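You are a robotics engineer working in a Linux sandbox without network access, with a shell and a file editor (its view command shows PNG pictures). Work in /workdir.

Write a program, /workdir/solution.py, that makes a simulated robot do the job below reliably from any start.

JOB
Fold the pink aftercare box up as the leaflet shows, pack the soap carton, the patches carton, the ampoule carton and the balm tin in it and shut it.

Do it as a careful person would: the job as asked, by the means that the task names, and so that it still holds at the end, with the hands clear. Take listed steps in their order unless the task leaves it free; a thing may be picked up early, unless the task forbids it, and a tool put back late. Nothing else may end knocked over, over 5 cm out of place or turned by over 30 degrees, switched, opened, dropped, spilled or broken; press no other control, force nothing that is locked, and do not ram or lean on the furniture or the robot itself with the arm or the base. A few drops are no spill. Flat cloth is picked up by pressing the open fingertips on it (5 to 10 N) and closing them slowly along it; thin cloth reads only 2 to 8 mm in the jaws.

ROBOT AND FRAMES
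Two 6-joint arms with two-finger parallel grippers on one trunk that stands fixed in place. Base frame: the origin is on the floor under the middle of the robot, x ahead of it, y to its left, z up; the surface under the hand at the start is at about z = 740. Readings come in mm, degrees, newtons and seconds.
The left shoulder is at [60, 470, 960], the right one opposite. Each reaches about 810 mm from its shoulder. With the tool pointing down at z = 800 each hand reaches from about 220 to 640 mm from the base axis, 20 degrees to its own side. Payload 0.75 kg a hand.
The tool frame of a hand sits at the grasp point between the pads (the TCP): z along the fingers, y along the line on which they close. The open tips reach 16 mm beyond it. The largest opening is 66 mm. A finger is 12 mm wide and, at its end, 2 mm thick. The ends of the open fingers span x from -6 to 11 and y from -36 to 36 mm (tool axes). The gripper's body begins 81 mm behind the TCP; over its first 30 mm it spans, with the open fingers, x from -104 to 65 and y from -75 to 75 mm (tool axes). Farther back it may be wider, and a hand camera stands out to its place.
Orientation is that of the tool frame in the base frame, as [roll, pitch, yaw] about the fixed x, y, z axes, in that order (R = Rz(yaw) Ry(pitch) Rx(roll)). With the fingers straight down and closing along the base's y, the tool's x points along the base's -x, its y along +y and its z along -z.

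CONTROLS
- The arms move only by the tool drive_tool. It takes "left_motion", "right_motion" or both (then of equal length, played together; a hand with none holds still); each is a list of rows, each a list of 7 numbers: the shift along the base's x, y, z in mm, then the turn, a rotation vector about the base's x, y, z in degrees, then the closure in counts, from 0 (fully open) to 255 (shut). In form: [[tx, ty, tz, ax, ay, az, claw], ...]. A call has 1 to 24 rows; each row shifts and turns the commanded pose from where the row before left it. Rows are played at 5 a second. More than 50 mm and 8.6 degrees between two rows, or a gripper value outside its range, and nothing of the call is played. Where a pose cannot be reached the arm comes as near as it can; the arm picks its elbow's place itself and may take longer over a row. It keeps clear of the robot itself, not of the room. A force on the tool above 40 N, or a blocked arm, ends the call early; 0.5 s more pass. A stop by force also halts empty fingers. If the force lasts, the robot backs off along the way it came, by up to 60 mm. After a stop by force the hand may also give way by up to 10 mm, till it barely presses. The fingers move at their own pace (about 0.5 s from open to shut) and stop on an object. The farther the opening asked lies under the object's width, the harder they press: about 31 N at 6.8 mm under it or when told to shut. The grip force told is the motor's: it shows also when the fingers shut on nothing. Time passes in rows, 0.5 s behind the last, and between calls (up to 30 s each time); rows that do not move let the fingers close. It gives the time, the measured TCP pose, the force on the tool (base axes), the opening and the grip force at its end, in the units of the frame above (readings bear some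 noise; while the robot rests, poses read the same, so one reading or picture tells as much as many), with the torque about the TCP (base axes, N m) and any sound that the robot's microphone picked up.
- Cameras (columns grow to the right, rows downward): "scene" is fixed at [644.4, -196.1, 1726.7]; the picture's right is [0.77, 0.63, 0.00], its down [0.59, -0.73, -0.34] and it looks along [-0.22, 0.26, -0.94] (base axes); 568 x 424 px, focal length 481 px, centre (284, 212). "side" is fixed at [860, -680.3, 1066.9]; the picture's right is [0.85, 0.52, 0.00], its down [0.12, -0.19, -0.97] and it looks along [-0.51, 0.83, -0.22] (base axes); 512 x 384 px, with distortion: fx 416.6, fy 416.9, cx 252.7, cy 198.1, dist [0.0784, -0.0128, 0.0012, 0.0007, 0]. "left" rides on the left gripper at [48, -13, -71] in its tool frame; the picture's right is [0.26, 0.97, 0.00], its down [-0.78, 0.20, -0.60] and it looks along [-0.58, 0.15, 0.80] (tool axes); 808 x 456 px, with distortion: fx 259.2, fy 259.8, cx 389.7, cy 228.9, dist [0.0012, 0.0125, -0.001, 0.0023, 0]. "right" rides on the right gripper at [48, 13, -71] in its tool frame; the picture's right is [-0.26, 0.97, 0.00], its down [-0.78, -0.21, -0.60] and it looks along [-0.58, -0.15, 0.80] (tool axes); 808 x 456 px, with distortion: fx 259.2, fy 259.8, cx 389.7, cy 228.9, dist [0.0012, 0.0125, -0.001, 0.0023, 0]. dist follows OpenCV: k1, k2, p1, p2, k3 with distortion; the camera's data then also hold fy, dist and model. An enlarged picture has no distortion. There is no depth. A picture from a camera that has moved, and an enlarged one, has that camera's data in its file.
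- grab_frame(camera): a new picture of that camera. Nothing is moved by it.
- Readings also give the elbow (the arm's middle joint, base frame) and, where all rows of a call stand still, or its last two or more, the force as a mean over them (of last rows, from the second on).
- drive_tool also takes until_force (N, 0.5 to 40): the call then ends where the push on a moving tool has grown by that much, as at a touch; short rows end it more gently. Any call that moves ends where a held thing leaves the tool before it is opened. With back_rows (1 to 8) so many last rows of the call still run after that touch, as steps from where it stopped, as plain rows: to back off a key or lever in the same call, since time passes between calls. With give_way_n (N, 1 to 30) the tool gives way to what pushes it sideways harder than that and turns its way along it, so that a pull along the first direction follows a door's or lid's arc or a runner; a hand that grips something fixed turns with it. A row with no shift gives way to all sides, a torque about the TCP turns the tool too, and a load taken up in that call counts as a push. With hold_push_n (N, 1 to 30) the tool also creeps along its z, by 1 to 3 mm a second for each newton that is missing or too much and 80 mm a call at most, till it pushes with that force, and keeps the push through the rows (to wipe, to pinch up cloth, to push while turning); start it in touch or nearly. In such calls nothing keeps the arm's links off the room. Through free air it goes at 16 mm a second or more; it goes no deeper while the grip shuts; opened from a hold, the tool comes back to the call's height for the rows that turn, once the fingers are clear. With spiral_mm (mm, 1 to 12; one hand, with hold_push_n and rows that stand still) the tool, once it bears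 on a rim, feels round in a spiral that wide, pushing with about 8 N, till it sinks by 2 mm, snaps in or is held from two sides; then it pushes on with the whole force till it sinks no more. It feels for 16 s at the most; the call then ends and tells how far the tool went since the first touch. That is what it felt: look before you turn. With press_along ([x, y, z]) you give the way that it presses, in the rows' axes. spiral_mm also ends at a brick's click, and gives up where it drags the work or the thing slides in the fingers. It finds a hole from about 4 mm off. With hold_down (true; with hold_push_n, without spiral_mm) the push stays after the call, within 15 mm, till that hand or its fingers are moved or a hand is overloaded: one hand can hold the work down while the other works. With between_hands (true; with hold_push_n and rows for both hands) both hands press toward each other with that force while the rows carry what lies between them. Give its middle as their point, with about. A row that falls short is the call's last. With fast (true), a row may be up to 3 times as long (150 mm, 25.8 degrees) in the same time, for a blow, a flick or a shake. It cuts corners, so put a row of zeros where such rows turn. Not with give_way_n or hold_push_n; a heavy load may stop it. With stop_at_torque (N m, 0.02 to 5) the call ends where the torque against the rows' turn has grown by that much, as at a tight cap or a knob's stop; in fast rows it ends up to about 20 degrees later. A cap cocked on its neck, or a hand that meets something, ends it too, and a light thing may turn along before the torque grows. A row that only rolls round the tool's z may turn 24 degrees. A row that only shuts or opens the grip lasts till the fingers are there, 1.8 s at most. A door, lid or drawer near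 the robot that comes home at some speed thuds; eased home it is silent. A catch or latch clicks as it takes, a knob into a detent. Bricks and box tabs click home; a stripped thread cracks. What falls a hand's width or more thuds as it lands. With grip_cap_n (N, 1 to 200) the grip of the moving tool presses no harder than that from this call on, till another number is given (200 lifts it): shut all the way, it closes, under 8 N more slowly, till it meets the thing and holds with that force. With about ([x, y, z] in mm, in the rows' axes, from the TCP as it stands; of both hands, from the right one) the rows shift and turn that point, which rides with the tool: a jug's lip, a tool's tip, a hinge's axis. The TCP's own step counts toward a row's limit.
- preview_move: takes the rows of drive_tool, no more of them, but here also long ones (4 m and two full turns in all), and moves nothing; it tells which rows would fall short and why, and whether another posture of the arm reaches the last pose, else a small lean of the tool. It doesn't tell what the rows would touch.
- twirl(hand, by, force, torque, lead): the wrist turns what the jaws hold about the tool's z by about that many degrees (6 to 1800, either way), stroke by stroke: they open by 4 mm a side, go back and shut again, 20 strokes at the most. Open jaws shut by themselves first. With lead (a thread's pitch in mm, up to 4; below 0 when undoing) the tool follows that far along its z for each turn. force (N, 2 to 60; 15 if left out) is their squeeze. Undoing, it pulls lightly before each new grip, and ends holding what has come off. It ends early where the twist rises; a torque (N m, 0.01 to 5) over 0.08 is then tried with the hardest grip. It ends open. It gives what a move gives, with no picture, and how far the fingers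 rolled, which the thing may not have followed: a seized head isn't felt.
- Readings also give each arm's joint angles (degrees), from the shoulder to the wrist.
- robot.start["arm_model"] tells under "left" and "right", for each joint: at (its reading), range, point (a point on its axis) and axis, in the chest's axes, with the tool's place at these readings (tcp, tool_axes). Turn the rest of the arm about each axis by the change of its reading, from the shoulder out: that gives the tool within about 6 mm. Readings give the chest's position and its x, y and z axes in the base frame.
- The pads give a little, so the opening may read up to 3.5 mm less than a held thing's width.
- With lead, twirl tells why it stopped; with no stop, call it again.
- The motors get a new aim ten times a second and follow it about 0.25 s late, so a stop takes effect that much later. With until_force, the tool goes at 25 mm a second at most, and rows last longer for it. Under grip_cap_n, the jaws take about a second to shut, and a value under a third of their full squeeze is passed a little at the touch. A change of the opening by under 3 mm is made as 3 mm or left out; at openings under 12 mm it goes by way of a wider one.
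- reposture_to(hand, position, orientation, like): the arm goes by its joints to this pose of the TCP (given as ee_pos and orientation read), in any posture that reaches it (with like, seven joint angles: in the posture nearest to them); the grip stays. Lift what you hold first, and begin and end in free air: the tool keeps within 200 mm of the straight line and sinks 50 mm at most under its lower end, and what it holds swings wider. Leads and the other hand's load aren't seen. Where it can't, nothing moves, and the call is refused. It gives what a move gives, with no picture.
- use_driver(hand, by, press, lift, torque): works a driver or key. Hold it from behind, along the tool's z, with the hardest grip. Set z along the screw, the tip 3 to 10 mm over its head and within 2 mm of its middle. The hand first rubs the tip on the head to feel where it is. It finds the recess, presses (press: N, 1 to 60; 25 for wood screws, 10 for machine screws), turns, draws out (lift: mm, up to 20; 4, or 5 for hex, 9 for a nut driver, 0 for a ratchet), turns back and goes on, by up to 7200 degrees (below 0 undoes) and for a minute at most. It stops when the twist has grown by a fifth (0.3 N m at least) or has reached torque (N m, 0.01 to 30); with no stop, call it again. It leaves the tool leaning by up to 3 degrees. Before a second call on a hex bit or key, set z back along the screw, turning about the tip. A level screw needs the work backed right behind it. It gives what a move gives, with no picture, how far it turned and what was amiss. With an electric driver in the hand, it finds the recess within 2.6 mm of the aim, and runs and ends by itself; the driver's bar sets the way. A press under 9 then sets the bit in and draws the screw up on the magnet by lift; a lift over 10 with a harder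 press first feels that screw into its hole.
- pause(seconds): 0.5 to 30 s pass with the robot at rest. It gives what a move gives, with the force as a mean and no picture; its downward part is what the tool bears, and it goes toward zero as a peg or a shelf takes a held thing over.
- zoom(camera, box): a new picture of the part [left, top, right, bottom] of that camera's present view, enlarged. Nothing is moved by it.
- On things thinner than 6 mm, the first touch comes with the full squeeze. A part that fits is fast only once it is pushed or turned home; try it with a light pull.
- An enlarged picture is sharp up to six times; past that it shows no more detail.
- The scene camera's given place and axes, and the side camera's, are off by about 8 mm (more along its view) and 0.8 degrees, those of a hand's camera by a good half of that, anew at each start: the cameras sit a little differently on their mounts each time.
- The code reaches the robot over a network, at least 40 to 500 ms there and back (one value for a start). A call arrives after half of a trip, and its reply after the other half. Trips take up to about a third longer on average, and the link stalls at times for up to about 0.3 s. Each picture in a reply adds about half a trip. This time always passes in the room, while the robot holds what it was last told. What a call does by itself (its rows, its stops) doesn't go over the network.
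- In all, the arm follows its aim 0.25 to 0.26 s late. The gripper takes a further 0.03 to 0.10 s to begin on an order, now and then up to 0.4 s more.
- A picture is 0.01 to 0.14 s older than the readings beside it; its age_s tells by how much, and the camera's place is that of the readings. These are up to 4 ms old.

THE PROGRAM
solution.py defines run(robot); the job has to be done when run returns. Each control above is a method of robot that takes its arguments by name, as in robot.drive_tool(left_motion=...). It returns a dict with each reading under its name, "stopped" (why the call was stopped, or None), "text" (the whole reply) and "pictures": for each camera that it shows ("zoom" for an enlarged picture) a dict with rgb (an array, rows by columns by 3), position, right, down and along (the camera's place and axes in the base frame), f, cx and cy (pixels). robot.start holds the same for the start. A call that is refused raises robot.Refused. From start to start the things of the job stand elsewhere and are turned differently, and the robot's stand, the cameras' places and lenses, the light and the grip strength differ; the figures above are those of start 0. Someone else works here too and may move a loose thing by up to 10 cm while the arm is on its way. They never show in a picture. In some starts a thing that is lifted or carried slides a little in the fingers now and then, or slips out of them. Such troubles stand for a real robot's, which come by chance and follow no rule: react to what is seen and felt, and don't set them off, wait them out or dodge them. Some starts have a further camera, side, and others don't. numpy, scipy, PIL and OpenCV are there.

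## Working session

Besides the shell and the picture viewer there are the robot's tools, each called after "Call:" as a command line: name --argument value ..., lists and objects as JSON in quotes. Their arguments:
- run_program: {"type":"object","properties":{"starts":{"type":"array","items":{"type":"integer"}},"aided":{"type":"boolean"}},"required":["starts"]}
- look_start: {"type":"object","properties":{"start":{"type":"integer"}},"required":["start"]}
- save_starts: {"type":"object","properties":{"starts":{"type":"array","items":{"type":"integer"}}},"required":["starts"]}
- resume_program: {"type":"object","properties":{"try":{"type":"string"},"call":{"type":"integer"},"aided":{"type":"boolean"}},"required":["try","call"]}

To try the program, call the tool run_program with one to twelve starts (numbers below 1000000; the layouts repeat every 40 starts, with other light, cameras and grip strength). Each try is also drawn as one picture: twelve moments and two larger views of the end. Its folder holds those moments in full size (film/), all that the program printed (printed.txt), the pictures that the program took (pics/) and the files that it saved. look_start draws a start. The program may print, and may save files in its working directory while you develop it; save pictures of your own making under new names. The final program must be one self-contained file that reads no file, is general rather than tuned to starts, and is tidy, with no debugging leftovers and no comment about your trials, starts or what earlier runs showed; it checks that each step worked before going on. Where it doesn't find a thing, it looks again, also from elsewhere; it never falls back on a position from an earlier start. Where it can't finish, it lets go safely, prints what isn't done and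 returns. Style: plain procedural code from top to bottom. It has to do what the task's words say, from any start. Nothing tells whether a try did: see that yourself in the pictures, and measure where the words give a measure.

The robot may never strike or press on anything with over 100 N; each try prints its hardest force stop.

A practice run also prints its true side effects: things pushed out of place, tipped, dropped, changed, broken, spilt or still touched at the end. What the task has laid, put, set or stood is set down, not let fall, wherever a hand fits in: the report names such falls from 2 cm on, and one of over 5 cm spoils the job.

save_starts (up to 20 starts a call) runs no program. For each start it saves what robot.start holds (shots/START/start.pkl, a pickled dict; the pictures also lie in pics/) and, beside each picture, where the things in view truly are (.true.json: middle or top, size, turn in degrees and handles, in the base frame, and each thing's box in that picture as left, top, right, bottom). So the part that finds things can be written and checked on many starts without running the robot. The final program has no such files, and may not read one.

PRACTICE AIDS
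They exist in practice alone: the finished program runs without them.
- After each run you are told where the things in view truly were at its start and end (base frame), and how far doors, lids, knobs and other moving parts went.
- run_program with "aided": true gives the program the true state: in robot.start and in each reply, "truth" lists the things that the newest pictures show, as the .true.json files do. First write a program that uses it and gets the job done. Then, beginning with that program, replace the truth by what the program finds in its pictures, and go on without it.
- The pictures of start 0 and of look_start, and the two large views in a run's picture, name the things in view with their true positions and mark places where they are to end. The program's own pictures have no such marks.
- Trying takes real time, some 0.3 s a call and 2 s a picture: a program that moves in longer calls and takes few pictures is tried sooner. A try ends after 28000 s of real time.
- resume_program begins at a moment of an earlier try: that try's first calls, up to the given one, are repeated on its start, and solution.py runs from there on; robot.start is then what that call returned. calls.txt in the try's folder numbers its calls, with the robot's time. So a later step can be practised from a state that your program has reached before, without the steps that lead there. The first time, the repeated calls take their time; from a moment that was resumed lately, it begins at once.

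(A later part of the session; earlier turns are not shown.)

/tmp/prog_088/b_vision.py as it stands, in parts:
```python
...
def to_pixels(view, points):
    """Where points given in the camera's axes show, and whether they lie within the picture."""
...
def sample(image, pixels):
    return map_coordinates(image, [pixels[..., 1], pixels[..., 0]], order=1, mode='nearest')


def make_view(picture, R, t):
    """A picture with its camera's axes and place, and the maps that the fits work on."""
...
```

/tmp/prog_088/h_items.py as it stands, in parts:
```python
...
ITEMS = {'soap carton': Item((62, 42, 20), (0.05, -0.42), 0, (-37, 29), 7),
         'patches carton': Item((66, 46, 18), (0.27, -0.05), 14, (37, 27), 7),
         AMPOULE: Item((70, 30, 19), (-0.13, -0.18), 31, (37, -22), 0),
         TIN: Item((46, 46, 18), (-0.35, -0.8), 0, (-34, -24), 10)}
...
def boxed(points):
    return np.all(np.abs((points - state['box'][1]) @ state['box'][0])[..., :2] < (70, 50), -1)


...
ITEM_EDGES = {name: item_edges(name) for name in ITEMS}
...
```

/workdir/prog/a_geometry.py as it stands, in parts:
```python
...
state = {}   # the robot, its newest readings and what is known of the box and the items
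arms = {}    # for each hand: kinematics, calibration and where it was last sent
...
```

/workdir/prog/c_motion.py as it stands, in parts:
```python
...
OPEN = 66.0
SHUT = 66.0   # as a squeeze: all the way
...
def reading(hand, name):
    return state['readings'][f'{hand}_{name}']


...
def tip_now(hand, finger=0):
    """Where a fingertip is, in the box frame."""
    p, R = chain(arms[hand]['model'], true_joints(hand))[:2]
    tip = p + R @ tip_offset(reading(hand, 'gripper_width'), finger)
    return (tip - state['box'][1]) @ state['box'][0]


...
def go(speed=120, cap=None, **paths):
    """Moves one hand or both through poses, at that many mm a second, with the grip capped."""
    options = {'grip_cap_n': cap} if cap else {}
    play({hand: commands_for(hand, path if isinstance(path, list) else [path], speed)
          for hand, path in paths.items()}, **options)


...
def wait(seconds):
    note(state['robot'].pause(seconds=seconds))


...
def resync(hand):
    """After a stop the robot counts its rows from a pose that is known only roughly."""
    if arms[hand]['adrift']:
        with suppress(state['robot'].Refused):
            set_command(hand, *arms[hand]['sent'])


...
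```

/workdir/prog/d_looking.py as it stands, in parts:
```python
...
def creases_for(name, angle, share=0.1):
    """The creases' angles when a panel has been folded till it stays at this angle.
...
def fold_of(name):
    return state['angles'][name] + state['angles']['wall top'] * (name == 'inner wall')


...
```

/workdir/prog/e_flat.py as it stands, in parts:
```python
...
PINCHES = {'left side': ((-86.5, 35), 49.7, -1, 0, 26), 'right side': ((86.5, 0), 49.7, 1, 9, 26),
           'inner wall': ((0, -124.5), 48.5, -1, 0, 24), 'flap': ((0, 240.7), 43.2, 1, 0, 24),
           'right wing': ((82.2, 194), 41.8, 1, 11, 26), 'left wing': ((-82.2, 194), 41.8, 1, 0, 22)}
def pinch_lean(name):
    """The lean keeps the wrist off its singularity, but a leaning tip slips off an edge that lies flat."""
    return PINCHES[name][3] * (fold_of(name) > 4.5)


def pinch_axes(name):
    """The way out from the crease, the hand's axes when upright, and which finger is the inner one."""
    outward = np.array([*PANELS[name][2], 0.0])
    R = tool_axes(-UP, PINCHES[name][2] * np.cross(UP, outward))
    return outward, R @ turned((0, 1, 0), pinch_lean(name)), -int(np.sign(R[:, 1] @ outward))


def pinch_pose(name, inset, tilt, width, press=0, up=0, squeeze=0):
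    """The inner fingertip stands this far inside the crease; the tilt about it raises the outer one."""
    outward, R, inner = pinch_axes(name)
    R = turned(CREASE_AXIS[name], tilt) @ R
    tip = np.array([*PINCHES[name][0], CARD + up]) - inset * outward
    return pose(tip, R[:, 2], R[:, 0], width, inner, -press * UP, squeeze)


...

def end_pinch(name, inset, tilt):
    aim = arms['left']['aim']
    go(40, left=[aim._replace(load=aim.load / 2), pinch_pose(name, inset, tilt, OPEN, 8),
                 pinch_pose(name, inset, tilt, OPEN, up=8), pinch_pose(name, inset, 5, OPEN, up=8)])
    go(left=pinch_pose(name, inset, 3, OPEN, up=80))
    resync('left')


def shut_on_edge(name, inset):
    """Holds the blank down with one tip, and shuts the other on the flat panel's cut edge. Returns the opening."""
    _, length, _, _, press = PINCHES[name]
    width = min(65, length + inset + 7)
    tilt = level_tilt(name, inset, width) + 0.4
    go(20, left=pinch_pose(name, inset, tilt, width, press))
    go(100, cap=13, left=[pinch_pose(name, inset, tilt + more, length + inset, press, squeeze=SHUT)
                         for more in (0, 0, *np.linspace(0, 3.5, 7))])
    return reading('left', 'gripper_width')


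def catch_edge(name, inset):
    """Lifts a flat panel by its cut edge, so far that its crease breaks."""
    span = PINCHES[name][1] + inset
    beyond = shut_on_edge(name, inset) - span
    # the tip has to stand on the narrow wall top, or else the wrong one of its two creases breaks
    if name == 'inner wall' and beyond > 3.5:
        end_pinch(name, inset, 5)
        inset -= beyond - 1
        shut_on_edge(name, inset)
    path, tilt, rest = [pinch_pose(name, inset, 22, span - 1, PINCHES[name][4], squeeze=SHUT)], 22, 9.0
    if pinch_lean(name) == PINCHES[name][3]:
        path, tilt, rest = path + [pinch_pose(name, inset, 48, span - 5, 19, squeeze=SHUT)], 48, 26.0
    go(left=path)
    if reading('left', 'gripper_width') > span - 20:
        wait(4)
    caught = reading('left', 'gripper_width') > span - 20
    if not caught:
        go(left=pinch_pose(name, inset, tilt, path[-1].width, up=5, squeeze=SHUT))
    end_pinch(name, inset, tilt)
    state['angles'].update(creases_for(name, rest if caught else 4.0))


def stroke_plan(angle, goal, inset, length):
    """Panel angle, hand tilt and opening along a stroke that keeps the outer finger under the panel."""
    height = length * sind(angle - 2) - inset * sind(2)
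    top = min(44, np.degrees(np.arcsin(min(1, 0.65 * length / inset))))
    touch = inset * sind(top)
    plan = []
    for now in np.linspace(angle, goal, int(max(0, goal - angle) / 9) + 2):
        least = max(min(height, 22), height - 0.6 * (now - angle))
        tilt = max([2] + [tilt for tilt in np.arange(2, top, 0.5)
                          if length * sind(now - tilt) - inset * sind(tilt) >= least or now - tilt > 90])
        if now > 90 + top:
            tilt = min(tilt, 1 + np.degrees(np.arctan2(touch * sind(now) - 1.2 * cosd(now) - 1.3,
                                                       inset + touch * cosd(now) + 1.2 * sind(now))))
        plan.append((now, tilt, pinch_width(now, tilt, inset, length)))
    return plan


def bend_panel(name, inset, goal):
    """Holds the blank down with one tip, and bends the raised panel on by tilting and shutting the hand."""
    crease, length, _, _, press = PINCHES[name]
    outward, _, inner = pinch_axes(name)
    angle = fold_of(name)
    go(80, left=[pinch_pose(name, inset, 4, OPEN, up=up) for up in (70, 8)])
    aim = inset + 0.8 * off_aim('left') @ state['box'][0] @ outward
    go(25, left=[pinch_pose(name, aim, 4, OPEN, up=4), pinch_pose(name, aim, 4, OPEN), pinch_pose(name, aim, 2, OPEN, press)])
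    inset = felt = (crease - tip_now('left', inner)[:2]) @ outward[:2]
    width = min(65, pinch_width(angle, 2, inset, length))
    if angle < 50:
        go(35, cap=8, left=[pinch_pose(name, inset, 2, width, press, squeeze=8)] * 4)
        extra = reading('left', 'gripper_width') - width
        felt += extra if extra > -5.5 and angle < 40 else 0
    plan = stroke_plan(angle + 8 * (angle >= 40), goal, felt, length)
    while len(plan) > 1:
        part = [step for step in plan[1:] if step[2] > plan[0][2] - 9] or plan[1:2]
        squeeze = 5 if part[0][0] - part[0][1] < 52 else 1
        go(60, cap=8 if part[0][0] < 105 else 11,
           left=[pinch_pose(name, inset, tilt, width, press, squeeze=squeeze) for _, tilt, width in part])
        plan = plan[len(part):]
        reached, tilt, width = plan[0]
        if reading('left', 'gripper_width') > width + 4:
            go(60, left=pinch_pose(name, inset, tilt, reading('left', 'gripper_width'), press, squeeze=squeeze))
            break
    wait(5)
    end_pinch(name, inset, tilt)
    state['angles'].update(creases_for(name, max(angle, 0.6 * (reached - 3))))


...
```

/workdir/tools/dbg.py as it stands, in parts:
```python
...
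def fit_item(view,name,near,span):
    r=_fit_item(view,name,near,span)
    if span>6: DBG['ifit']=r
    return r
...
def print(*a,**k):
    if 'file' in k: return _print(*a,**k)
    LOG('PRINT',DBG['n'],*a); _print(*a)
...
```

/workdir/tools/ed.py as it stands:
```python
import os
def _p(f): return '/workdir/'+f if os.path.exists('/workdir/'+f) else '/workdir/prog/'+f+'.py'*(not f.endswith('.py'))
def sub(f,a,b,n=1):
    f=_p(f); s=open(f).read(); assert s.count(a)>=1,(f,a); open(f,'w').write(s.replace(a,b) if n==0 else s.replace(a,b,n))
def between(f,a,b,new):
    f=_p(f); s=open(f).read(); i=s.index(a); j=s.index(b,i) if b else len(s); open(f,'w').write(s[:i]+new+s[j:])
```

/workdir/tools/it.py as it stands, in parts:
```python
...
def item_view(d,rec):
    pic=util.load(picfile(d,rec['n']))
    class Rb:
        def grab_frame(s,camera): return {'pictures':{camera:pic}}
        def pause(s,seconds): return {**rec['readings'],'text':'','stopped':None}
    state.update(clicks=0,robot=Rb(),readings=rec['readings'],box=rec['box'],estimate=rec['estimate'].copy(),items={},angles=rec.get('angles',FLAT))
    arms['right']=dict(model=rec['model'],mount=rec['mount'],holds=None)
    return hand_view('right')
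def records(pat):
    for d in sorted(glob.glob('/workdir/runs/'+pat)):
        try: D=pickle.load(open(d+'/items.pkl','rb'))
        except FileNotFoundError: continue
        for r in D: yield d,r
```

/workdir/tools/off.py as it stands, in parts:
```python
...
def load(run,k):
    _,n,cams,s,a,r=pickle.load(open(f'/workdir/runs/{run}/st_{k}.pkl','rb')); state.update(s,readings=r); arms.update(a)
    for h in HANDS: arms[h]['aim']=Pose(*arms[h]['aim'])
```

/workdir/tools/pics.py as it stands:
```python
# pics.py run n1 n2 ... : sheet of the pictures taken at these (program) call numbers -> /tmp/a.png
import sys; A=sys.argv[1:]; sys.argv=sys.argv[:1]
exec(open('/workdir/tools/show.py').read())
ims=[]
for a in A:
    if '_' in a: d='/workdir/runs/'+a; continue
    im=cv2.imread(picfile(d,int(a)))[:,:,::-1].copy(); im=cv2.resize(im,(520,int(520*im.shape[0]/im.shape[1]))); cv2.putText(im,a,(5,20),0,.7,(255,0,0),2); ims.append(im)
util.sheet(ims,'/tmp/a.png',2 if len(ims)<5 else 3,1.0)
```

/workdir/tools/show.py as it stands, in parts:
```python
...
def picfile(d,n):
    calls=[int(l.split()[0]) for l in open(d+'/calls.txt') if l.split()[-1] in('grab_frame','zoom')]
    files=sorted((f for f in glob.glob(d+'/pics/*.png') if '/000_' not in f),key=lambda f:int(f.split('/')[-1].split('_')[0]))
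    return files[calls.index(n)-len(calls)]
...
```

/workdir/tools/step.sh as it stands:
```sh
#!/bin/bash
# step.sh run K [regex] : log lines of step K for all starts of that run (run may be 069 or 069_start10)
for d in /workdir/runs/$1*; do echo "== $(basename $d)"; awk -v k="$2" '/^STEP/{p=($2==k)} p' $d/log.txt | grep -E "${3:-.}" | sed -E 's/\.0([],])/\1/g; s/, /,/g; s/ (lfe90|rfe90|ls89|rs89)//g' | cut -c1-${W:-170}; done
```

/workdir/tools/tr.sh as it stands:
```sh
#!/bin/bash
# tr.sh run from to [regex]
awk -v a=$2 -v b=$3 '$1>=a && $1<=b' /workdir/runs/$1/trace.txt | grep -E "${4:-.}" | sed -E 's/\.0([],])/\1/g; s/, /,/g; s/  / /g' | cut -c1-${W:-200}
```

```bash
cd /workdir && W=200 tools/tr.sh 092_start64 466 479;  W=200 tools/tr.sh 092_start65 0 2000 catch_edge | tail -12; python tools/pics.py 092_start64 466 474 479 488
```

```text
467 level_tilt l [-105,194.8,13.3] off [-1.9,0.9,1.3] F [-4,-1,2] w 56.9/56 g 0.2
468 level_tilt l [-103,194.9,5.1] off [0,1.1,1.1] F [2,-3,13] w 57.1/56 g 0.6
469 level_tilt l [-106.1,196.2,3.8] off [-3,2.3,-0.6] F [7,-1,3] w 56.5/56 g 0.0
470 shut_on_edge l [-106.1,196,1.8] off [-2.9,2.1,0.9] F [-2,1,22] w 56.5/56 g 0.0
471 shut_on_edge l [-103.2,196,3.3] off [-3.5,2,0.8] F [-4,1,22] w 48.3/49 g 12.4
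472 catch_edge l [-97.3,194.6,19.7] off [-7.3,0.4,0.7] F [-11,2,21] w 39.3/44 g 12.3
473 catch_edge l [-97.3,194.6,19.8] off [-7.2,0.4,0.7] F [-11,1,20] w 39.3/44 g 13.3 r [65.4,-367,243] off [-1.6,-3,-1] F [3,5,2] w 65.9/66 g 0.1
475 end_pinch l [-110.2,196.3,14.8] off [-2.1,2.4,1.4] F [4,-1,-4] w 65.9/66 g 0.0
476 end_pinch l [-110.6,196.3,85] off [-2.4,2.3,0.7] F [-1,1,-4] w 65.9/66 g 0.1
477 travel l [-43.5,195.4,95.1] off [-3.2,1.4,0.8] F [-5,1,0] w 65.9/66 g 0.0
478 look l [-42.9,195.5,94.3] off [-2.6,1.5,0] F [-4,0,-0] w 65.9/66 g 0.2 r [65.4,-367,243] off [-1.6,-3,-1] F [3,5,1] w 65.9/66 g 0.0
178 catch_edge l [97.1,2.4,22] off [0.5,2.3,0.4] F [5,-0,17] w 46.5/52 g 10.1 r [194.5,-405.9,246.5] off [1.1,-1.8,2.5] F [2,5,1] w 66.1/66 g 0.1
271 catch_edge l [-0,-137.5,21] off [0,1,2.4] F [2,-2,21] w 45.8/44 g 11.3
272 catch_edge l [-0.1,-137.4,20.9] off [-0,1.1,2.3] F [4,-1,21] w 45.8/44 g 12.1 r [152.7,-368.2,243.5] off [-2.6,-1.4,-0.5] F [3,6,0] w 65.8/66 g 0.1
416 catch_edge l [97.2,195.6,11.4] off [-0.2,1.6,-0.1] F [10,-0,15] w 42.0/48 g 7.1
417 catch_edge l [84.2,194.9,2.8] off [-12.7,0.8,-8.5] F [-4,2,18] w 0.0/48 g 15.5 r [96.2,-362.1,244.8] off [-0.2,-0,0.8] F [3,5,1] w 66.1/66 g 0.0
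419 catch_edge l [99.3,191.1,19.1] off [1.7,-2.8,2.5] F [-1,-1,-4] w 0.0/48 g 16.1
430 catch_edge l [89,195.4,19.2] off [-0.8,1.2,0.4] F [6,1,16] w 38.5/44 g 10.9
431 catch_edge l [89,195.4,19.2] off [-0.8,1.3,0.4] F [7,1,17] w 38.5/44 g 10.6 r [107.8,-360.6,244.9] off [-0.2,-0.2,0.8] F [3,5,1] w 66.1/66 g 0.2
476 catch_edge l [-95.5,192.9,18.9] off [-5.4,-1.1,-0.1] F [-13,1,22] w 39.5/44 g 12.2
477 catch_edge l [-95.4,193,19] off [-5.3,-1.1,-0.1] F [-13,1,22] w 39.5/44 g 12.7 r [109.7,-360.5,244.8] off [-0.1,-0.3,0.7] F [4,5,1] w 66.1/66 g 0.0
522 catch_edge l [-2.5,256.2,18.2] off [-2.1,7.5,-1.1] F [-4,5,21] w 39.5/45 g 11.6
523 catch_edge l [-2.5,256.1,18.2] off [-2.1,7.4,-1.1] F [-4,5,22] w 39.5/45 g 12.2 r [111.8,-359,244.8] off [-0.1,-0.5,0.7] F [2,4,1] w 66.1/66 g 0.1
```

View /tmp/a.png

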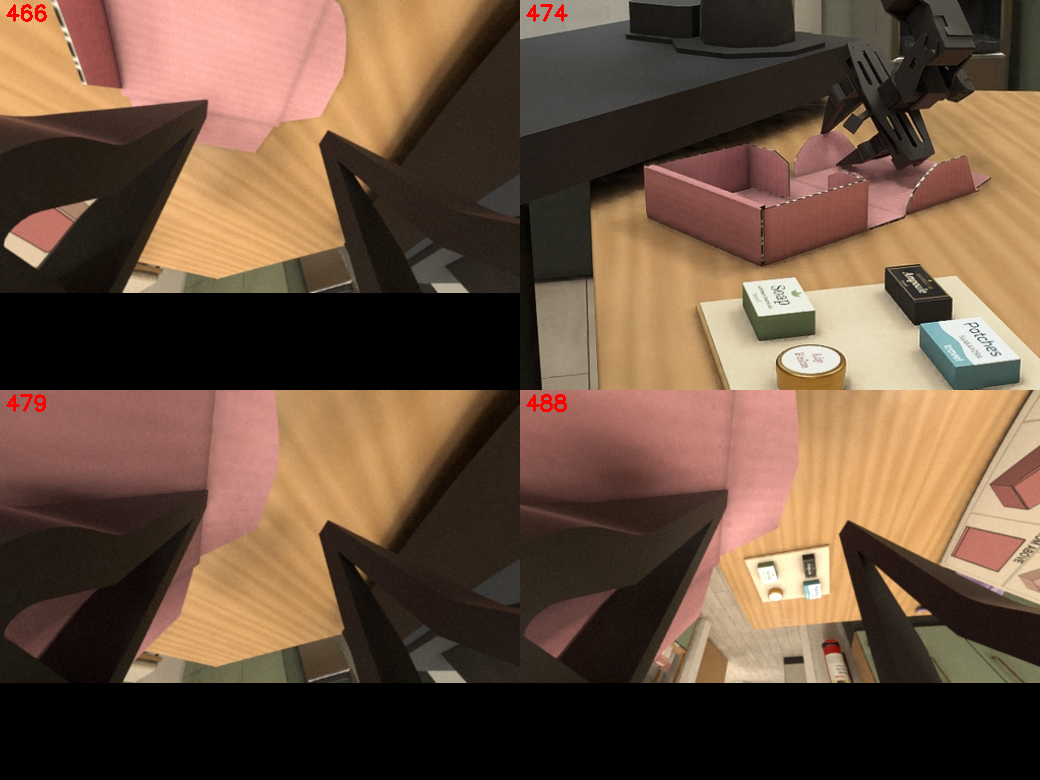

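```bash
cd /workdir && cat > tools/catch2.py <<'EOF'
import sys,glob,re,numpy as np
L={'left side':49.7,'right side':49.7,'inner wall':48.5,'flap':43.2,'right wing':41.8,'left wing':41.8}; S={'left side':'ls','right side':'rs','inner wall':'iw','flap':'fl','right wing':'rw','left wing':'lw'}
out={}
for d in sorted(sum((glob.glob('/workdir/runs/'+a+'*') for a in sys.argv[1:]),[])):
    tr={int(l.split()[0]):l for l in open(d+'/trace.txt')}
    w0=None;pk=''
    lines=open(d+'/log.txt').readlines()
    for i,l in enumerate(lines):
        m=re.match(r'\s+shut_on_edge (\d+) ([a-z ]+?) (-?[\d.]+) -> ([\d.]+)',l)
        if m: n0,w0,pk=int(m[1]),float(m[4]),''
        if '~ catch_edge' in l: pk=l
        m=re.match(r'\s+catch_edge (\d+) ([a-z ]+?) -?\d',l)
        if m:
            k=m[2]; rows=[tr[n] for n in range(n0+1,int(m[1])) if n in tr and 'catch_edge' in tr[n]]
            ws=[round(float(re.search(r' w (-?[\d.]+)',r)[1])-L[k]) for r in rows]
            a=re.search(S[k]+r'(-?\d+)',pk); r=re.search(S[k]+r'=(-?\d+)\((-?\w+)\)',lines[i+1]) if i+1<len(lines) else None
            out.setdefault(k,[]).append(f"{d.split('start')[-1]}:{w0-L[k]:.0f}>{','.join(map(str,ws))}@{a[1] if a else '-'}/{r[2] if r else '?'}")
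for k,v in out.items(): print(k,' '.join(v)); print()
EOF
python tools/catch2.py 092; grep -h "catch_edge" runs/089_start44/log.txt | tail -3
```

```text
left side 56:8>-2,-2@52/26 57:6>-2,-1@51/26 58:8>-2,-2@52/27 59:8>-2,-2@50/25 60:7>-2,-2@52/26 61:8>-2,-2@51/26 62:8>-3,-3@51/26 63:6>-2,-2@51/26 64:8>-2,-2@52/27 65:5>-2,-2@51/26 66:7>-2,-2@51/26 67:6>-2,-2@51/26

right side 56:10>-40,-50@-/8 56:7>-4,-4@58/31 57:8>-24,-50@-/8 57:10>-4,-4@59/31 58:10>8,-50,-49@9/9 58:8>-3,-4@60/32 59:9>2,-50,-50@9/9 59:8>-4,-4@60/32 60:10>-29,-50@-/8 60:9>-4,-4@60/32 61:7>6,-23,-50@11/11 61:5>-5,-5@62/33 62:10>9,9@30/13 62:7>-4,-4@64/35 63:9>-31,-50@-/8 63:9>-4,-4@59/32 64:8>7,7@28/12 64:9>-4,-4@64/34 65:7>-12,-50,-50@7/7 65:7>-3,-3@57/30 66:8>6,-50,-50@8/8 66:9>-4,-4@58/31 67:10>-40,-50@-/8 67:11>-3,-4@60/32

inner wall 56:-1>-48,-48@-/5 56:-2>-3,-3@51/26 57:0>-2,-2@48/24 58:4>1,0@49/25 59:0>-2,-3@48/24 60:-4>-48,-48@-/0 60:-1>-48,-48@-/3 60:-2>-2,-3@49/25 61:3>-48,-48@-/2 61:2>-2,-2@48/24 62:3>-3,-3@47/24 63:2>-2,-2@48/25 64:2>-2,-2@46/23 65:1>-3,-3@47/24 66:-0>-2,-2@47/23 67:3>-3,-3@48/24

right wing 56:7>-20,-42@-/6 56:7>-3,-3@57/31 57:8>-1,-2@24/9 57:7>-3,-3@61/33 58:5>2,-2@24/8 58:5>-3,-3@60/32 59:8>-2,-2@25/10 59:8>-3,-3@62/33 60:7>1,-42,-42@5/6 60:7>-3,-3@57/31 61:6>-8,-42,-42@7/7 61:5>-3,-3@58/31 62:6>0,-42,-42@4/6 62:6>-3,-3@57/31 63:4>0,-2@25/9 63:6>-3,-3@61/33 64:10>2,-2@23/7 64:8>-3,-3@59/31 65:6>0,-42,-42@5/6 65:10>-3,-3@58/31 66:8>2,-1@25/10 66:8>-3,-4@61/? 67:9>-1,-2@24/9

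left wing 56:4>-2,-2@51/27 57:6>-2,-2@54/29 58:6>-2,-2@52/27 59:4>-2,-2@52/27 60:7>-2,-2@52/27 61:7>-30,-42@-/12 61:2>-3,-3@65/36 62:6>-2,-2@52/27 63:8>-2,-2@52/28 64:6>-2,-2@53/28 65:6>-2,-2@53/27 66:8>-2,-2@52/28 67:7>-2,-3@52/27

flap 56:4>-43,-43@-/8 56:5>-3,-3@58/31 57:6>-4,-4@51/26 58:3>-3,-3@51/26 59:3>-4,-4@51/26 60:7>-4,-4@50/26 61:5>-3,-4@50/26 62:4>-3,-3@50/26 63:3>-3,-3@51/26 65:3>-4,-4@50/26 66:7>-4,-4@50/26 67:6>-43,-43@-/7 67:4>-4,-4@58/31

   catch_edge 438 right wing 5 ->  
   ~ catch_edge 494 lw52 lbe87 rw90 rbe84 ls89 rs89 lfe90 [363,93,-18,0]
   catch_edge 496 left wing 5 ->  
```

```bash
cd /workdir && cat > /tmp/e.py <<'EOF'
exec(open('tools/ed.py').read())
between('e_flat',"def end_pinch(","def shut_on_edge",
'''def tip_inset(name):
    """How far inside the crease the inner tip stands."""
    outward, _, inner = pinch_axes(name)
    return (PINCHES[name][0] - tip_now('left', inner)[:2]) @ outward[:2]


def end_pinch(name, inset, tilt, release):
    """Goes through the poses that release the panel, and takes the open hand up."""
    go(40, left=release + [pinch_pose(name, inset, now, OPEN, up=8) for now in (tilt, 5)])
    go(left=pinch_pose(name, inset, 3, OPEN, up=80))
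    resync('left')


''')
between('e_flat',"def catch_edge(","def stroke_plan",
'''def catch_edge(name, inset):
    """Lifts a flat panel by its cut edge, so far that its crease breaks."""
    span = PINCHES[name][1] + inset
    beyond = shut_on_edge(name, inset) - span
    # the tip has to stand on the narrow wall top, or else the wrong one of its two creases breaks
    if name == 'inner wall' and beyond > 3.5:
        end_pinch(name, inset, 5, [pinch_pose(name, inset, 5, OPEN, 8)])
        inset -= beyond - 1
        shut_on_edge(name, inset)
    path, tilt, rest = [pinch_pose(name, inset, 22, span - 1, PINCHES[name][4], squeeze=SHUT)], 22, 9.0
    if pinch_lean(name) == PINCHES[name][3]:
        path, tilt, rest = path + [pinch_pose(name, inset, 48, span - 5, 19, squeeze=SHUT)], 48, 26.0
    go(left=path)
    # the inner tip has slid into the crease, and would wedge there if the hand pulled it back
    inset, width = tip_inset(name), reading('left', 'gripper_width')
    go(20, left=pinch_pose(name, inset, tilt, width, 19, squeeze=SHUT))
    wait(3)
    caught = reading('left', 'gripper_width') > span - 20
    end_pinch(name, inset, tilt, [pinch_pose(name, inset, tilt, width + 3, 8), pinch_pose(name, inset, tilt, width + 6, up=4)])
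    state['angles'].update(creases_for(name, rest if caught else 4.0))


''')
sub('e_flat',"""    crease, length, _, _, press = PINCHES[name]
    outward, _, inner = pinch_axes(name)
    angle = fold_of(name)""","""    _, length, _, _, press = PINCHES[name]
    outward, angle = pinch_axes(name)[0], fold_of(name)""")
sub('e_flat',"inset = felt = (crease - tip_now('left', inner)[:2]) @ outward[:2]","inset = felt = tip_inset(name)")
sub('e_flat',"""    wait(5)
    end_pinch(name, inset, tilt)
""","""    wait(5)
    held = arms['left']['aim']
    end_pinch(name, inset, tilt, [held._replace(load=held.load / 2), pinch_pose(name, inset, tilt, OPEN, 8)])
""")
EOF
python /tmp/e.py; W=200 tools/step.sh 092_start62 10 | cut -c1-150;  W=200 tools/step.sh 092_start62 11 | cut -c1-150 | head -50
```

```text
== 092_start62
STEP 10 find the items call 574 t 1384
 item 578 find_item soap  30/35/16 in box [194,40,8] err [1,5,0,0] 
 item 581 see_item soap  29/35/16 in box [194,39,8] err [0,5,-0,0] 
 item 584 find_item patc  24/45/19 in box [303,142,8] err [2,7,-0,4] 
 item 587 see_item patc  21/26/12 in box [303,141,7] err [1,6,-1,0] 
 item 590 find_item ampo  23/26/24 in box [204,151,8] err [2,6,0,1] 
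 item 593 see_item ampo  21/26/22 in box [203,148,8] err [-1,5,0,-0] 
 item 596 find_item balm  23/40/7 in box [295,33,7] err [3,6,-1,0] 
 item 599 see_item balm  26/39/9 in box [294,32,8] err [3,6,-0,0] 
== 092_start62
STEP 11 pack the soap carton call 599 t 1428
 item 602 see_item soap  29/35/16 in box [194,39,8] err [0,5,-0,0] 
 item 605 pick_up soap FAILED 7/15/0 in box [177,17,7] err [-87,-30,-1,-5] 
   pick_up 605 soap carton -> False 
 item 609 see_item soap  31/35/17 in box [214,104,8] err [0,5,-0,-1] 
 item 612 see_item ampo  21/26/22 in box [203,150,8] err [1,6,0,5] 
 item 615 see_item ampo  21/26/21 in box [203,150,8] err [1,6,0,4] 
 item 618 rake ampo  17/25/18 in box [203,149,7] err [0,5,-1,5] 
   rake 623 ampoule carton 105 ->  
 item 627 see_item ampo  11/26/14 in box [202,51,8] err [1,5,0,1] 
 item 630 pick_up ampo  15/22/16 in box [202,50,7] err [0,4,-0,-1] 
   pick_up 632 ampoule carton -> False 
 item 635 see_item ampo  12/26/15 in box [202,53,8] err [1,5,0,2] 
 item 638 pick_up ampo  16/22/16 in box [202,51,8] err [-0,4,1,-0] 
   pick_up 640 ampoule carton -> False 
 item 643 see_item ampo  13/26/15 in box [202,53,8] err [2,5,0,2] 
 item 646 pick_up ampo  15/22/16 in box [202,51,8] err [0,4,1,-0] 
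   pick_up 648 ampoule carton -> False 
 item 651 see_item ampo  13/26/15 in box [202,53,8] err [1,6,0,2] 
 item 654 pick_up ampo  12/19/12 in box [206,50,3] err [1,0,-4,0] 
   pick_up 656 ampoule carton -> False 
 item 659 see_item ampo  11/26/14 in box [202,53,8] err [1,5,0,1] 
 item 662 pick_up ampo  15/22/16 in box [202,52,8] err [-0,4,1,0] 
   pick_up 664 ampoule carton -> False 
 item 667 see_item ampo  12/26/15 in box [202,55,7] err [1,6,-0,2] 
 item 670 pick_up ampo  12/22/13 in box [202,51,5] err [-2,3,-2,-0] 
   pick_up 672 ampoule carton -> False 
 item 675 see_item ampo  13/26/15 in box [202,55,8] err [1,6,0,2] 
 item 678 pick_up ampo  16/22/17 in box [202,54,8] err [0,5,1,-0] 
   pick_up 680 ampoule carton -> False 
 item 683 see_item ampo  13/26/15 in box [202,56,8] err [1,5,0,2] 
 item 686 pick_up ampo  12/22/13 in box [203,53,5] err [-1,3,-3,-0] 
   pick_up 688 ampoule carton -> False 
 item 691 see_item ampo  12/26/15 in box [202,56,8] err [1,6,0,1] 
 item 694 pick_up ampo  17/22/18 in box [202,55,8] err [-0,5,1,1] 
   pick_up 696 ampoule carton -> False 
 item 699 see_item ampo  13/26/15 in box [202,58,8] err [1,6,0,3] 
 item 702 rake ampo  9/26/12 in box [203,55,8] err [-0,3,0,6] 
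   rake 707 ampoule carton 15 ->  
 item 711 see_item ampo  11/26/14 in box [202,43,7] err [0,5,-0,1] 
 item 714 pick_up ampo  17/22/17 in box [202,42,8] err [-0,4,0,0] 
   pick_up 716 ampoule carton -> False 
 item 719 see_item ampo  12/26/15 in box [202,45,8] err [1,5,0,0] 
 item 722 pick_up ampo  14/20/14 in box [204,44,9] err [1,3,2,-0] 
   pick_up 724 ampoule carton -> False 
 item 727 see_item ampo  11/26/14 in box [202,48,7] err [0,6,-0,-0] 
 item 730 pick_up ampo  16/22/16 in box [203,47,8] err [-0,5,0,-1] 
   pick_up 732 ampoule carton -> False 
PRINT 732 Could not pack the soap carton: the ampoule carton does not get into the box
```

```bash
cd /workdir && W=200 tools/step.sh 092_start67 10 | cut -c1-150;  W=200 tools/step.sh 092_start67 11 | cut -c1-150 | head -30;  W=200 tools/step.sh 092_start61 13 | cut -c1-150 | head -30
```

```text
== 092_start67
STEP 10 find the items call 616 t 1292
 item 620 find_item soap  29/35/16 in box [189,31,8] err [-3,1,-0,-0] 
 item 623 see_item soap  29/35/16 in box [188,30,7] err [-3,0,-1,-0] 
 item 626 find_item patc  25/47/19 in box [283,144,8] err [-5,1,-0,3] 
 item 629 see_item patc  21/26/12 in box [283,145,6] err [-4,1,-2,-1] 
 item 632 find_item ampo  23/26/23 in box [183,141,7] err [-3,1,-1,-0] 
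 item 635 see_item ampo  20/26/21 in box [183,140,6] err [-4,1,-1,-1] 
 item 638 find_item balm  22/39/6 in box [289,37,5] err [-2,2,-3,0] 
 item 641 see_item balm  23/39/7 in box [289,36,6] err [-3,1,-2,0] 
== 092_start67
STEP 11 pack the soap carton call 641 t 1329
 item 644 see_item soap  29/35/17 in box [188,30,7] err [-3,1,-1,-0] 
 item 647 pick_up soap  12/17/0 in box [188,30,5] err [-3,0,-3,2] 
   pick_up 649 soap carton -> True 
 look 653 put_in_box r  direct 46/0.87/1.2 [320,28,-46] err [-3,3,0] nudge 0.2 
 item 660 pack soap  18/24/0 in box [-39,29,8] err [-4,3,5,0] 
 item 664 see_item soap FAILED 13/13/0 in box [-38,27,6] err [-5,1,3,0] 
 item 667 see_item soap FAILED 13/16/0 in box [-38,26,6] err [-6,0,3,-0] 
 item 670 find_item soap FAILED 5/24/0 in box [151,153,-0] err [216,-46,-3,1] 
 item 673 find_item soap  45/45/9 in box [-37,29,2] err [-3,2,-1,-0] 
 item 676 see_item soap FAILED 12/12/0 in box [-36,27,-0] err [-3,-0,-3,2] 
 item 679 see_item soap FAILED 10/17/0 in box [-26,36,1] err [10,-1,-2,90] 
 item 682 find_item soap FAILED 4/13/0 in box [310,-11,5] err [211,-274,2,54] 
 item 685 find_item soap FAILED 3/11/0 in box [211,101,8] err [222,-125,5,47] 
 item 688 find_item soap  12/33/7 in box [210,-126,7] err [59,-283,4,3] 
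 item 691 see_item soap  17/35/13 in box [213,-155,5] err [40,-306,2,3] 
 item 694 pick_up soap FAILED 7/15/0 in box [205,-172,8] err [22,-312,5,3] 
   pick_up 694 soap carton -> False 
 item 698 see_item soap  20/35/12 in box [215,-180,5] err [23,-325,2,4] 
 item 701 pick_up soap FAILED 7/11/0 in box [190,-152,6] err [26,-287,3,3] 
   pick_up 701 soap carton -> False 
 item 705 see_item soap  21/35/12 in box [214,-200,7] err [8,-338,4,4] 
 item 708 pick_up soap FAILED 6/11/0 in box [189,-170,8] err [12,-298,5,3] 
   pick_up 708 soap carton -> False 
 item 712 see_item patc  20/26/12 in box [281,143,6] err [-4,1,-2,-1] 
 item 715 see_item ampo  21/26/21 in box [181,139,6] err [-4,1,-1,-1] 
 item 718 see_item balm  23/39/7 in box [286,34,6] err [-3,1,-2,0] 
 item 721 see_item soap  21/35/11 in box [214,-216,7] err [-3,-349,4,3] 
 item 724 pick_up soap FAILED 7/11/0 in box [182,-206,8] err [-18,-318,5,3] 
== 092_start61
STEP 13 pack the ampoule carton call 692 t 1534
 item 696 see_item ampo  9/26/9 in box [193,154,7] err [1,1,-1,0] 
 item 699 see_item balm  22/39/6 in box [155,52,7] err [0,0,-1,0] 
 item 702 pick_up balm  25/38/9 in box [155,53,8] err [0,1,-0,0] 
   pick_up 704 balm tin -> True 
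   move_aside 709 balm tin ->  
 item 712 see_item ampo  9/26/9 in box [193,153,7] err [1,1,-1,0] 
 item 715 rake ampo  9/26/10 in box [193,154,7] err [1,1,-0,1] 
   rake 720 ampoule carton 110 ->  
 item 724 see_item ampo FAILED 7/14/2 in box [45,2,5] err [-114,42,-2,-68] 
 item 727 see_item ampo FAILED 7/25/8 in box [154,55,8] err [-1,1,0,-4] 
 item 730 find_item ampo FAILED 5/16/-0 in box [11,27,8] err [-120,84,0,24] 
 item 733 find_item ampo FAILED 5/16/1 in box [-11,25,3] err [-137,98,-5,-19] 
 item 736 find_item ampo FAILED 0/0/0 in box [536,103,4] err [301,-239,-3,31] 
 item 739 find_item ampo FAILED -1/5/0 in box [384,248,5] err [298,-29,-3,65] 
 item 742 find_item ampo FAILED 7/13/3 in box [5,19,0] err [-130,83,-7,23] 
 item 745 find_item ampo FAILED 8/19/3 in box [19,36,8] err [-108,85,1,-64] 
PRINT 745 Could not pack the ampoule carton: the ampoule carton is not to be seen
 look 754 find_box l   250/0.98/0.7 [325,27,-45] err [7,3,1] nudge 0.1 bw=37(38) lid=0(-0) fl=50(50)
 item 758 see_item ampo  8/26/8 in box [156,47,7] err [0,0,-1,3] 
 item 761 pick_up ampo  11/19/11 in box [153,50,4] err [0,5,-4,-1] 
   pick_up 763 ampoule carton -> True 
 look 767 put_in_box r  direct 53/0.77/1.3 [322,23,-45] err [4,-1,1] nudge 0.2 
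 item 774 pack ampo  23/26/-5 in box [41,-26,4] err [1,0,1,-1] 
```

```bash
cd /workdir && python tools/pics.py 092_start61 696 727 092_start67 664 691 092_start62 609 630; ls tools; for d in runs/092_*; do echo $(basename $d) $(grep -E "item.*(see_item|find_item) ampo" $d/log.txt | head -3 | awk '{print $5}'); done
```

```text
body.py
build.py
catch2.py
catches.py
clear.py
contact.py
dbg.py
dry.py
dry_extra.keep
dry_extra.py
ed.py
evali.py
evalv.py
fingerfit.py
forces.py
it.py
l.sh
last.py
lastpics.py
margin.py
mk.py
off.py
pics.py
ridge.py
servo.py
show.py
showi.py
step.sh
tr.sh
util.py
vt.py
092_start56 17/23/17 20/26/20 20/26/20
092_start57 20/24/20 20/26/21 21/26/21
092_start58 20/24/20 20/26/21 20/26/20
092_start59 20/22/20 21/26/21 21/26/22
092_start60 18/20/18 22/26/22 22/26/22
092_start61 8/26/9 9/26/9 9/26/9
092_start62 23/26/24 21/26/22 21/26/22
092_start63 24/26/24 23/26/23 23/26/23
092_start64
092_start65 18/23/18 20/26/21 21/26/21
092_start66 19/26/19 21/26/21 20/26/21
092_start67 23/26/23 20/26/21 21/26/21
```

View /tmp/a.png

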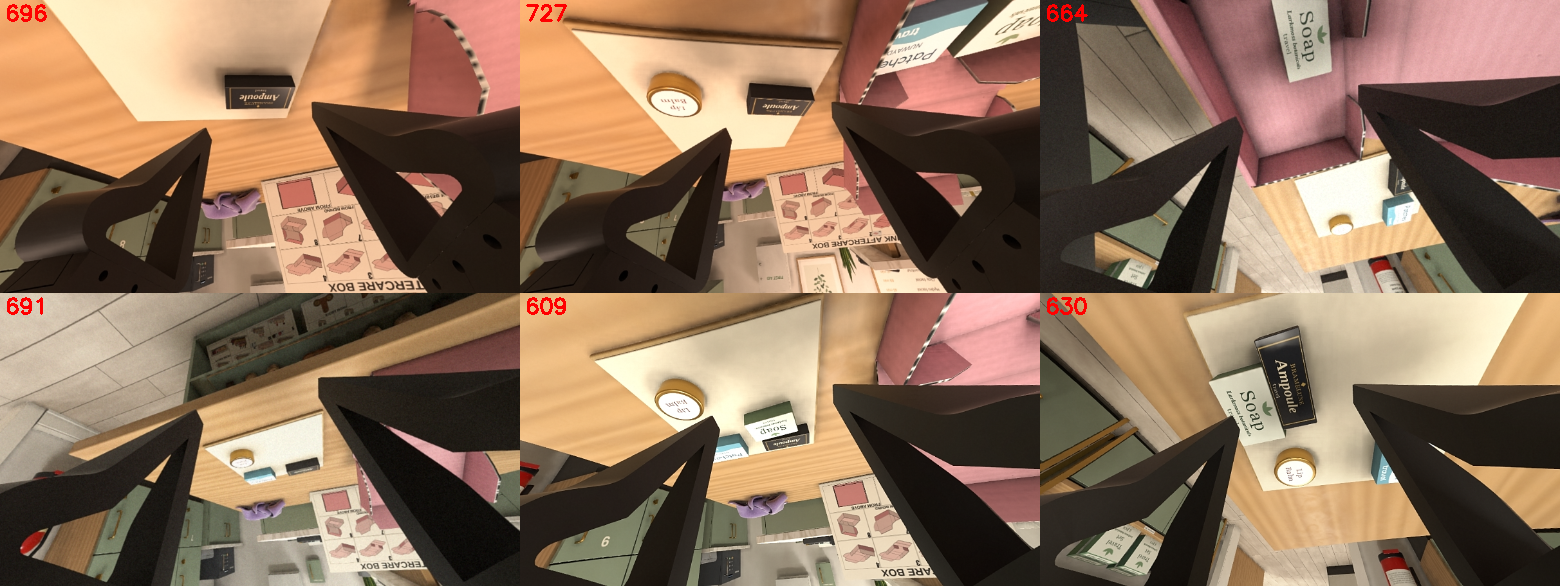

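```bash
cd /workdir && sed -n 1,75p prog/b_vision.py; cat tools/evali.py tools/off.py; cat tools/it.py | head -30
```

```text
# ---------------------------------------------------------------- pictures

def to_pixels(view, points):
    """Where points given in the camera's axes show, and whether they lie within the picture."""
    depth = np.maximum(points[..., 2], 1.0)
    x, y = np.clip(points[..., 0] / depth, -3, 3), np.clip(points[..., 1] / depth, -3, 3)
    k1, k2, p1, p2, k3 = view['dist']
    r2 = x * x + y * y
    radial = 1 + r2 * (k1 + r2 * (k2 + r2 * k3))
    u = view['f'] * (x * radial + 2 * p1 * x * y + p2 * (r2 + 2 * x * x)) + view['cx']
    v = view['fy'] * (y * radial + 2 * p2 * x * y + p1 * (r2 + 2 * y * y)) + view['cy']
    height, width = view['rgb'].shape[:2]
    inside = (points[..., 2] > 15) & (r2 < 3.6) & (u > 3) & (u < width - 4) & (v > 3) & (v < height - 4)
    return np.stack([u, v], -1), inside


def to_rays(view, pixels):
    matrix = np.array([[view['f'], 0, view['cx']], [0, view['fy'], view['cy']], [0, 0, 1]])
    xy = cv2.undistortPoints(np.asarray(pixels, float).reshape(-1, 1, 2), matrix, view['dist'])[:, 0]
    return np.c_[xy, np.ones(len(xy))]


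def sample(image, pixels):
    return map_coordinates(image, [pixels[..., 1], pixels[..., 0]], order=1, mode='nearest')


def make_view(picture, R, t):
    """A picture with its camera's axes and place, and the maps that the fits work on."""
    view = dict(rgb=picture['rgb'], R=R, t=t, f=picture['f'], fy=picture.get('fy', picture['f']),
                cx=picture['cx'], cy=picture['cy'], dist=np.array(picture.get('dist', [0.0] * 5), float))
    smooth = cv2.GaussianBlur(picture['rgb'].astype(np.float32), (0, 0), 0.8)
    red, green, blue = np.moveaxis(smooth, 2, 0)
    view['light'] = light = smooth.max(2)
    # red clips first in a bright picture; on card and wood alike it lies a third above green
    red = np.maximum(red, green * (1 + np.clip(np.minimum(red - 246, (256 - green) / 3) / 20, 0, 0.33)) * (red > 246))
    # about 0.7 for the card, lit or shaded, and about 0 for wood and greys
    colour = red - smooth.min(2)
    view['pink'] = np.clip((red + blue - 2 * green) / (colour + 15), 0, 0.8) * (blue < red)
    view['card'] = np.clip((view['pink'] - 0.35) / 0.15, -1, 1)
    view['open'] = np.ones_like(light)
    # the robot's own dark parts hide what is behind them
    dark = (light < 0.48 * np.percentile(light, 85)) & (cv2.blur(colour, (5, 5)) < 0.3 * light + 4)
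    hide(view, cv2.morphologyEx(dark.astype(np.uint8), cv2.MORPH_OPEN, np.ones((9, 9), np.uint8)))
    # what is burnt out to white may be anything
    hide(view, cv2.morphologyEx((smooth.min(2) > 243).astype(np.uint8), cv2.MORPH_OPEN, np.ones((5, 5), np.uint8)))
    return view


def hide(view, mask):
    """Takes these pixels, and a margin round them, out of the fits."""
    view['open'] *= 1 - cv2.dilate(mask, np.ones((7, 7), np.uint8))
    view['card'] *= view['open']


def find_steps(image, valid, pixels, normals, reach):
    """Along each normal, the offset and the size of the best drop in the image within the reach."""
    s = np.arange(-reach - 1.5, reach + 1.6, 0.5)
    line = pixels[:, None] + normals[:, None] * s[:, None]
    value, usable = sample(image, line), sample(valid, line) > 0.99
    drop = np.maximum(value[:, :-6] - value[:, 6:], 0) * (usable[:, :-6] & usable[:, 6:])
    s = s[3:-3]
    best = np.argmax(drop * (1 - 0.5 * (s / reach) ** 2), 1)
    weight = drop ** 2 * np.exp(-0.5 * ((s - s[best][:, None]) / 1.5) ** 2) + 1e-12
    return (weight * s).sum(1) / weight.sum(1), drop[np.arange(len(best)), best]


def edge_normals(view, points, along, outward):
    """Pixels of edge points (camera axes), whether they show, and the edges' normals in the picture."""
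    pixels, inside = to_pixels(view, points)
    tangent = to_pixels(view, points + 0.5 * along)[0] - pixels
    normals = tangent[:, ::-1] * (1, -1) / (np.linalg.norm(tangent, axis=1)[:, None] + 1e-9)
    side = ((to_pixels(view, points + 0.5 * outward)[0] - pixels) * normals).sum(1)
    return pixels, inside, normals * np.sign(side)[:, None]

# evali.py pattern k m: replays item looks (share k of m) and prints only the doubtful ones
exec(open('/workdir/tools/it.py').read())
n=bad=0
for i,(d,r) in enumerate(records(ARGS[0])):
    if i%int(ARGS[2])!=int(ARGS[1]) or 'REFUSED' in open(d+'/log.txt').read(): continue
    v=item_view(d,r); name=r['name']; t=r['truth'].get(name.split()[0]); state['items']=dict(r['items'])
    p,m,most,col=fit_item(v,name,r['near'],r['span']); ok=m>=max(8,.3*most); n+=1
    e=t and np.round([*(p[:3]-t['centre']),(p[5]-t['yaw']+90)%180-90 if name!=TIN else 0])
    wrong=t and (np.hypot(*e[:2])>14 or abs(e[3])>8)
    if (ok and (wrong or not t)) or (not ok and t and not r['tag'].startswith('find')): bad+=1; print(d[-2:],r['n'],r['tag'][:14],'ok' if ok else 'FAILED',f'{m:.0f}/{most:.0f}/{col:.0f}',t and e.tolist())
print(n,bad)
# exec this, then load(run,k): program state of a step, offline
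import sys,glob,pickle,numpy as np
for f_ in sorted(glob.glob('/workdir/prog/[a-z]_*.py')): exec(open(f_).read())
np.set_printoptions(precision=2,suppress=True,linewidth=200)
def load(run,k):
    _,n,cams,s,a,r=pickle.load(open(f'/workdir/runs/{run}/st_{k}.pkl','rb')); state.update(s,readings=r); arms.update(a)
    for h in HANDS: arms[h]['aim']=Pose(*arms[h]['aim'])
# item test helpers
import sys; ARGS=sys.argv[1:]; sys.argv=sys.argv[:1]
exec(open('/workdir/tools/show.py').read())
def item_view(d,rec):
    pic=util.load(picfile(d,rec['n']))
    class Rb:
        def grab_frame(s,camera): return {'pictures':{camera:pic}}
        def pause(s,seconds): return {**rec['readings'],'text':'','stopped':None}
    state.update(clicks=0,robot=Rb(),readings=rec['readings'],box=rec['box'],estimate=rec['estimate'].copy(),items={},angles=rec.get('angles',FLAT))
    arms['right']=dict(model=rec['model'],mount=rec['mount'],holds=None)
    return hand_view('right')
def records(pat):
    for d in sorted(glob.glob('/workdir/runs/'+pat)):
        try: D=pickle.load(open(d+'/items.pkl','rb'))
        except FileNotFoundError: continue
        for r in D: yield d,r
```

```bash
cd /workdir && cat > /tmp/hue.py <<'EOF'
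exec(open('/workdir/tools/it.py').read())
rows={}
def hue(c): c=np.asarray(c,float)+1; return np.log([c[1]/c[0],c[2]/c[1]])
for d,r in records('0[6-9]*'):
    if not r['tag'].startswith('see_item'): continue
    name=r['name']
    if name in rows.get(d,{}) or not r['truth'].get(name.split()[0]): continue
    v=item_view(d,r); state['items']=dict(r['items'])
    p,m,most,col=fit_item(v,name,r['near'],9)
    if np.hypot(*(p[:2]-r['truth'][name.split()[0]]['centre'][:2]))>25 or boxed(p[:3]): continue
    pt,inw,nor,dark,_=ITEM_EDGES[name]; R=Rotation.from_euler('xyz',p[3:],degrees=True).as_matrix()
    P=(pt+4*inw)@R.T+p[:3]; N=nor@R.T; s=P-v['t']; use=dark&((-s*N).sum(1)/np.linalg.norm(s,axis=1)>.3)&(np.abs(nor[:,2])<.5)
    px,ins=to_pixels(v,s[use]@v['R']); ok=ins&(sample(v['clear'],px)>.99)
    if ok.sum()<3: continue
    im=cv2.GaussianBlur(v['rgb'].astype(np.float32),(0,0),1)
    c=np.median([sample(im[...,k],px[ok]) for k in range(3)],1)
    o=rows.setdefault(d,{}); o[name]=hue(c)
    if 'finger' not in o:
        m=cv2.erode((v['clear']<.5).astype(np.uint8),np.ones((25,25),np.uint8))>0; m&=v['light']<90
        o['finger']=hue(np.median(im[m],0)); o['fl']=np.median(im[m],0)
        pk=[]
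        for L in pickle.load(open(d+'/looks.pkl','rb')):
            if L['hand']=='right' and not L['calibrated']:
                vv=make_view(util.load(picfile(d,L['n'])),None,None); m=(vv['pink']>.45)&(vv['light']<240)&(vv['light']>120)
                if m.sum()>500: pk.append(hue(np.median(vv['rgb'][m],0)))
        if pk: o['pink']=np.median(pk,0)
pickle.dump(rows,open('/tmp/hue.pkl','wb'))
for d,o in rows.items(): print(d.split('/')[-1],*[f"{k[:4]} {np.round(o[k],2).tolist()}" for k in ['pink','finger',*ITEMS] if k in o])
EOF
timeout 550 python /tmp/hue.py 2>&1 | sed 's/, /,/g' | tail -45
```

```text
Traceback (most recent call last):
  File "/tmp/hue.py",line 8,in <module>
    v=item_view(d,r); state['items']=dict(r['items'])
                                          ~^^^^^^^^^
KeyError: 'items'
```

```bash
cd /workdir && sed -i "s/dict(r\['items'\])/{}/" /tmp/hue.py && timeout 550 python /tmp/hue.py 2>&1 | sed 's/, /,/g' | tail -45
```

```text
Traceback (most recent call last):
  File "/tmp/hue.py",line 8,in <module>
    v=item_view(d,r); state['items']={}
  File "<string>",line 5,in item_view
  File "<string>",line 7,in picfile
ValueError: 582 is not in list
```

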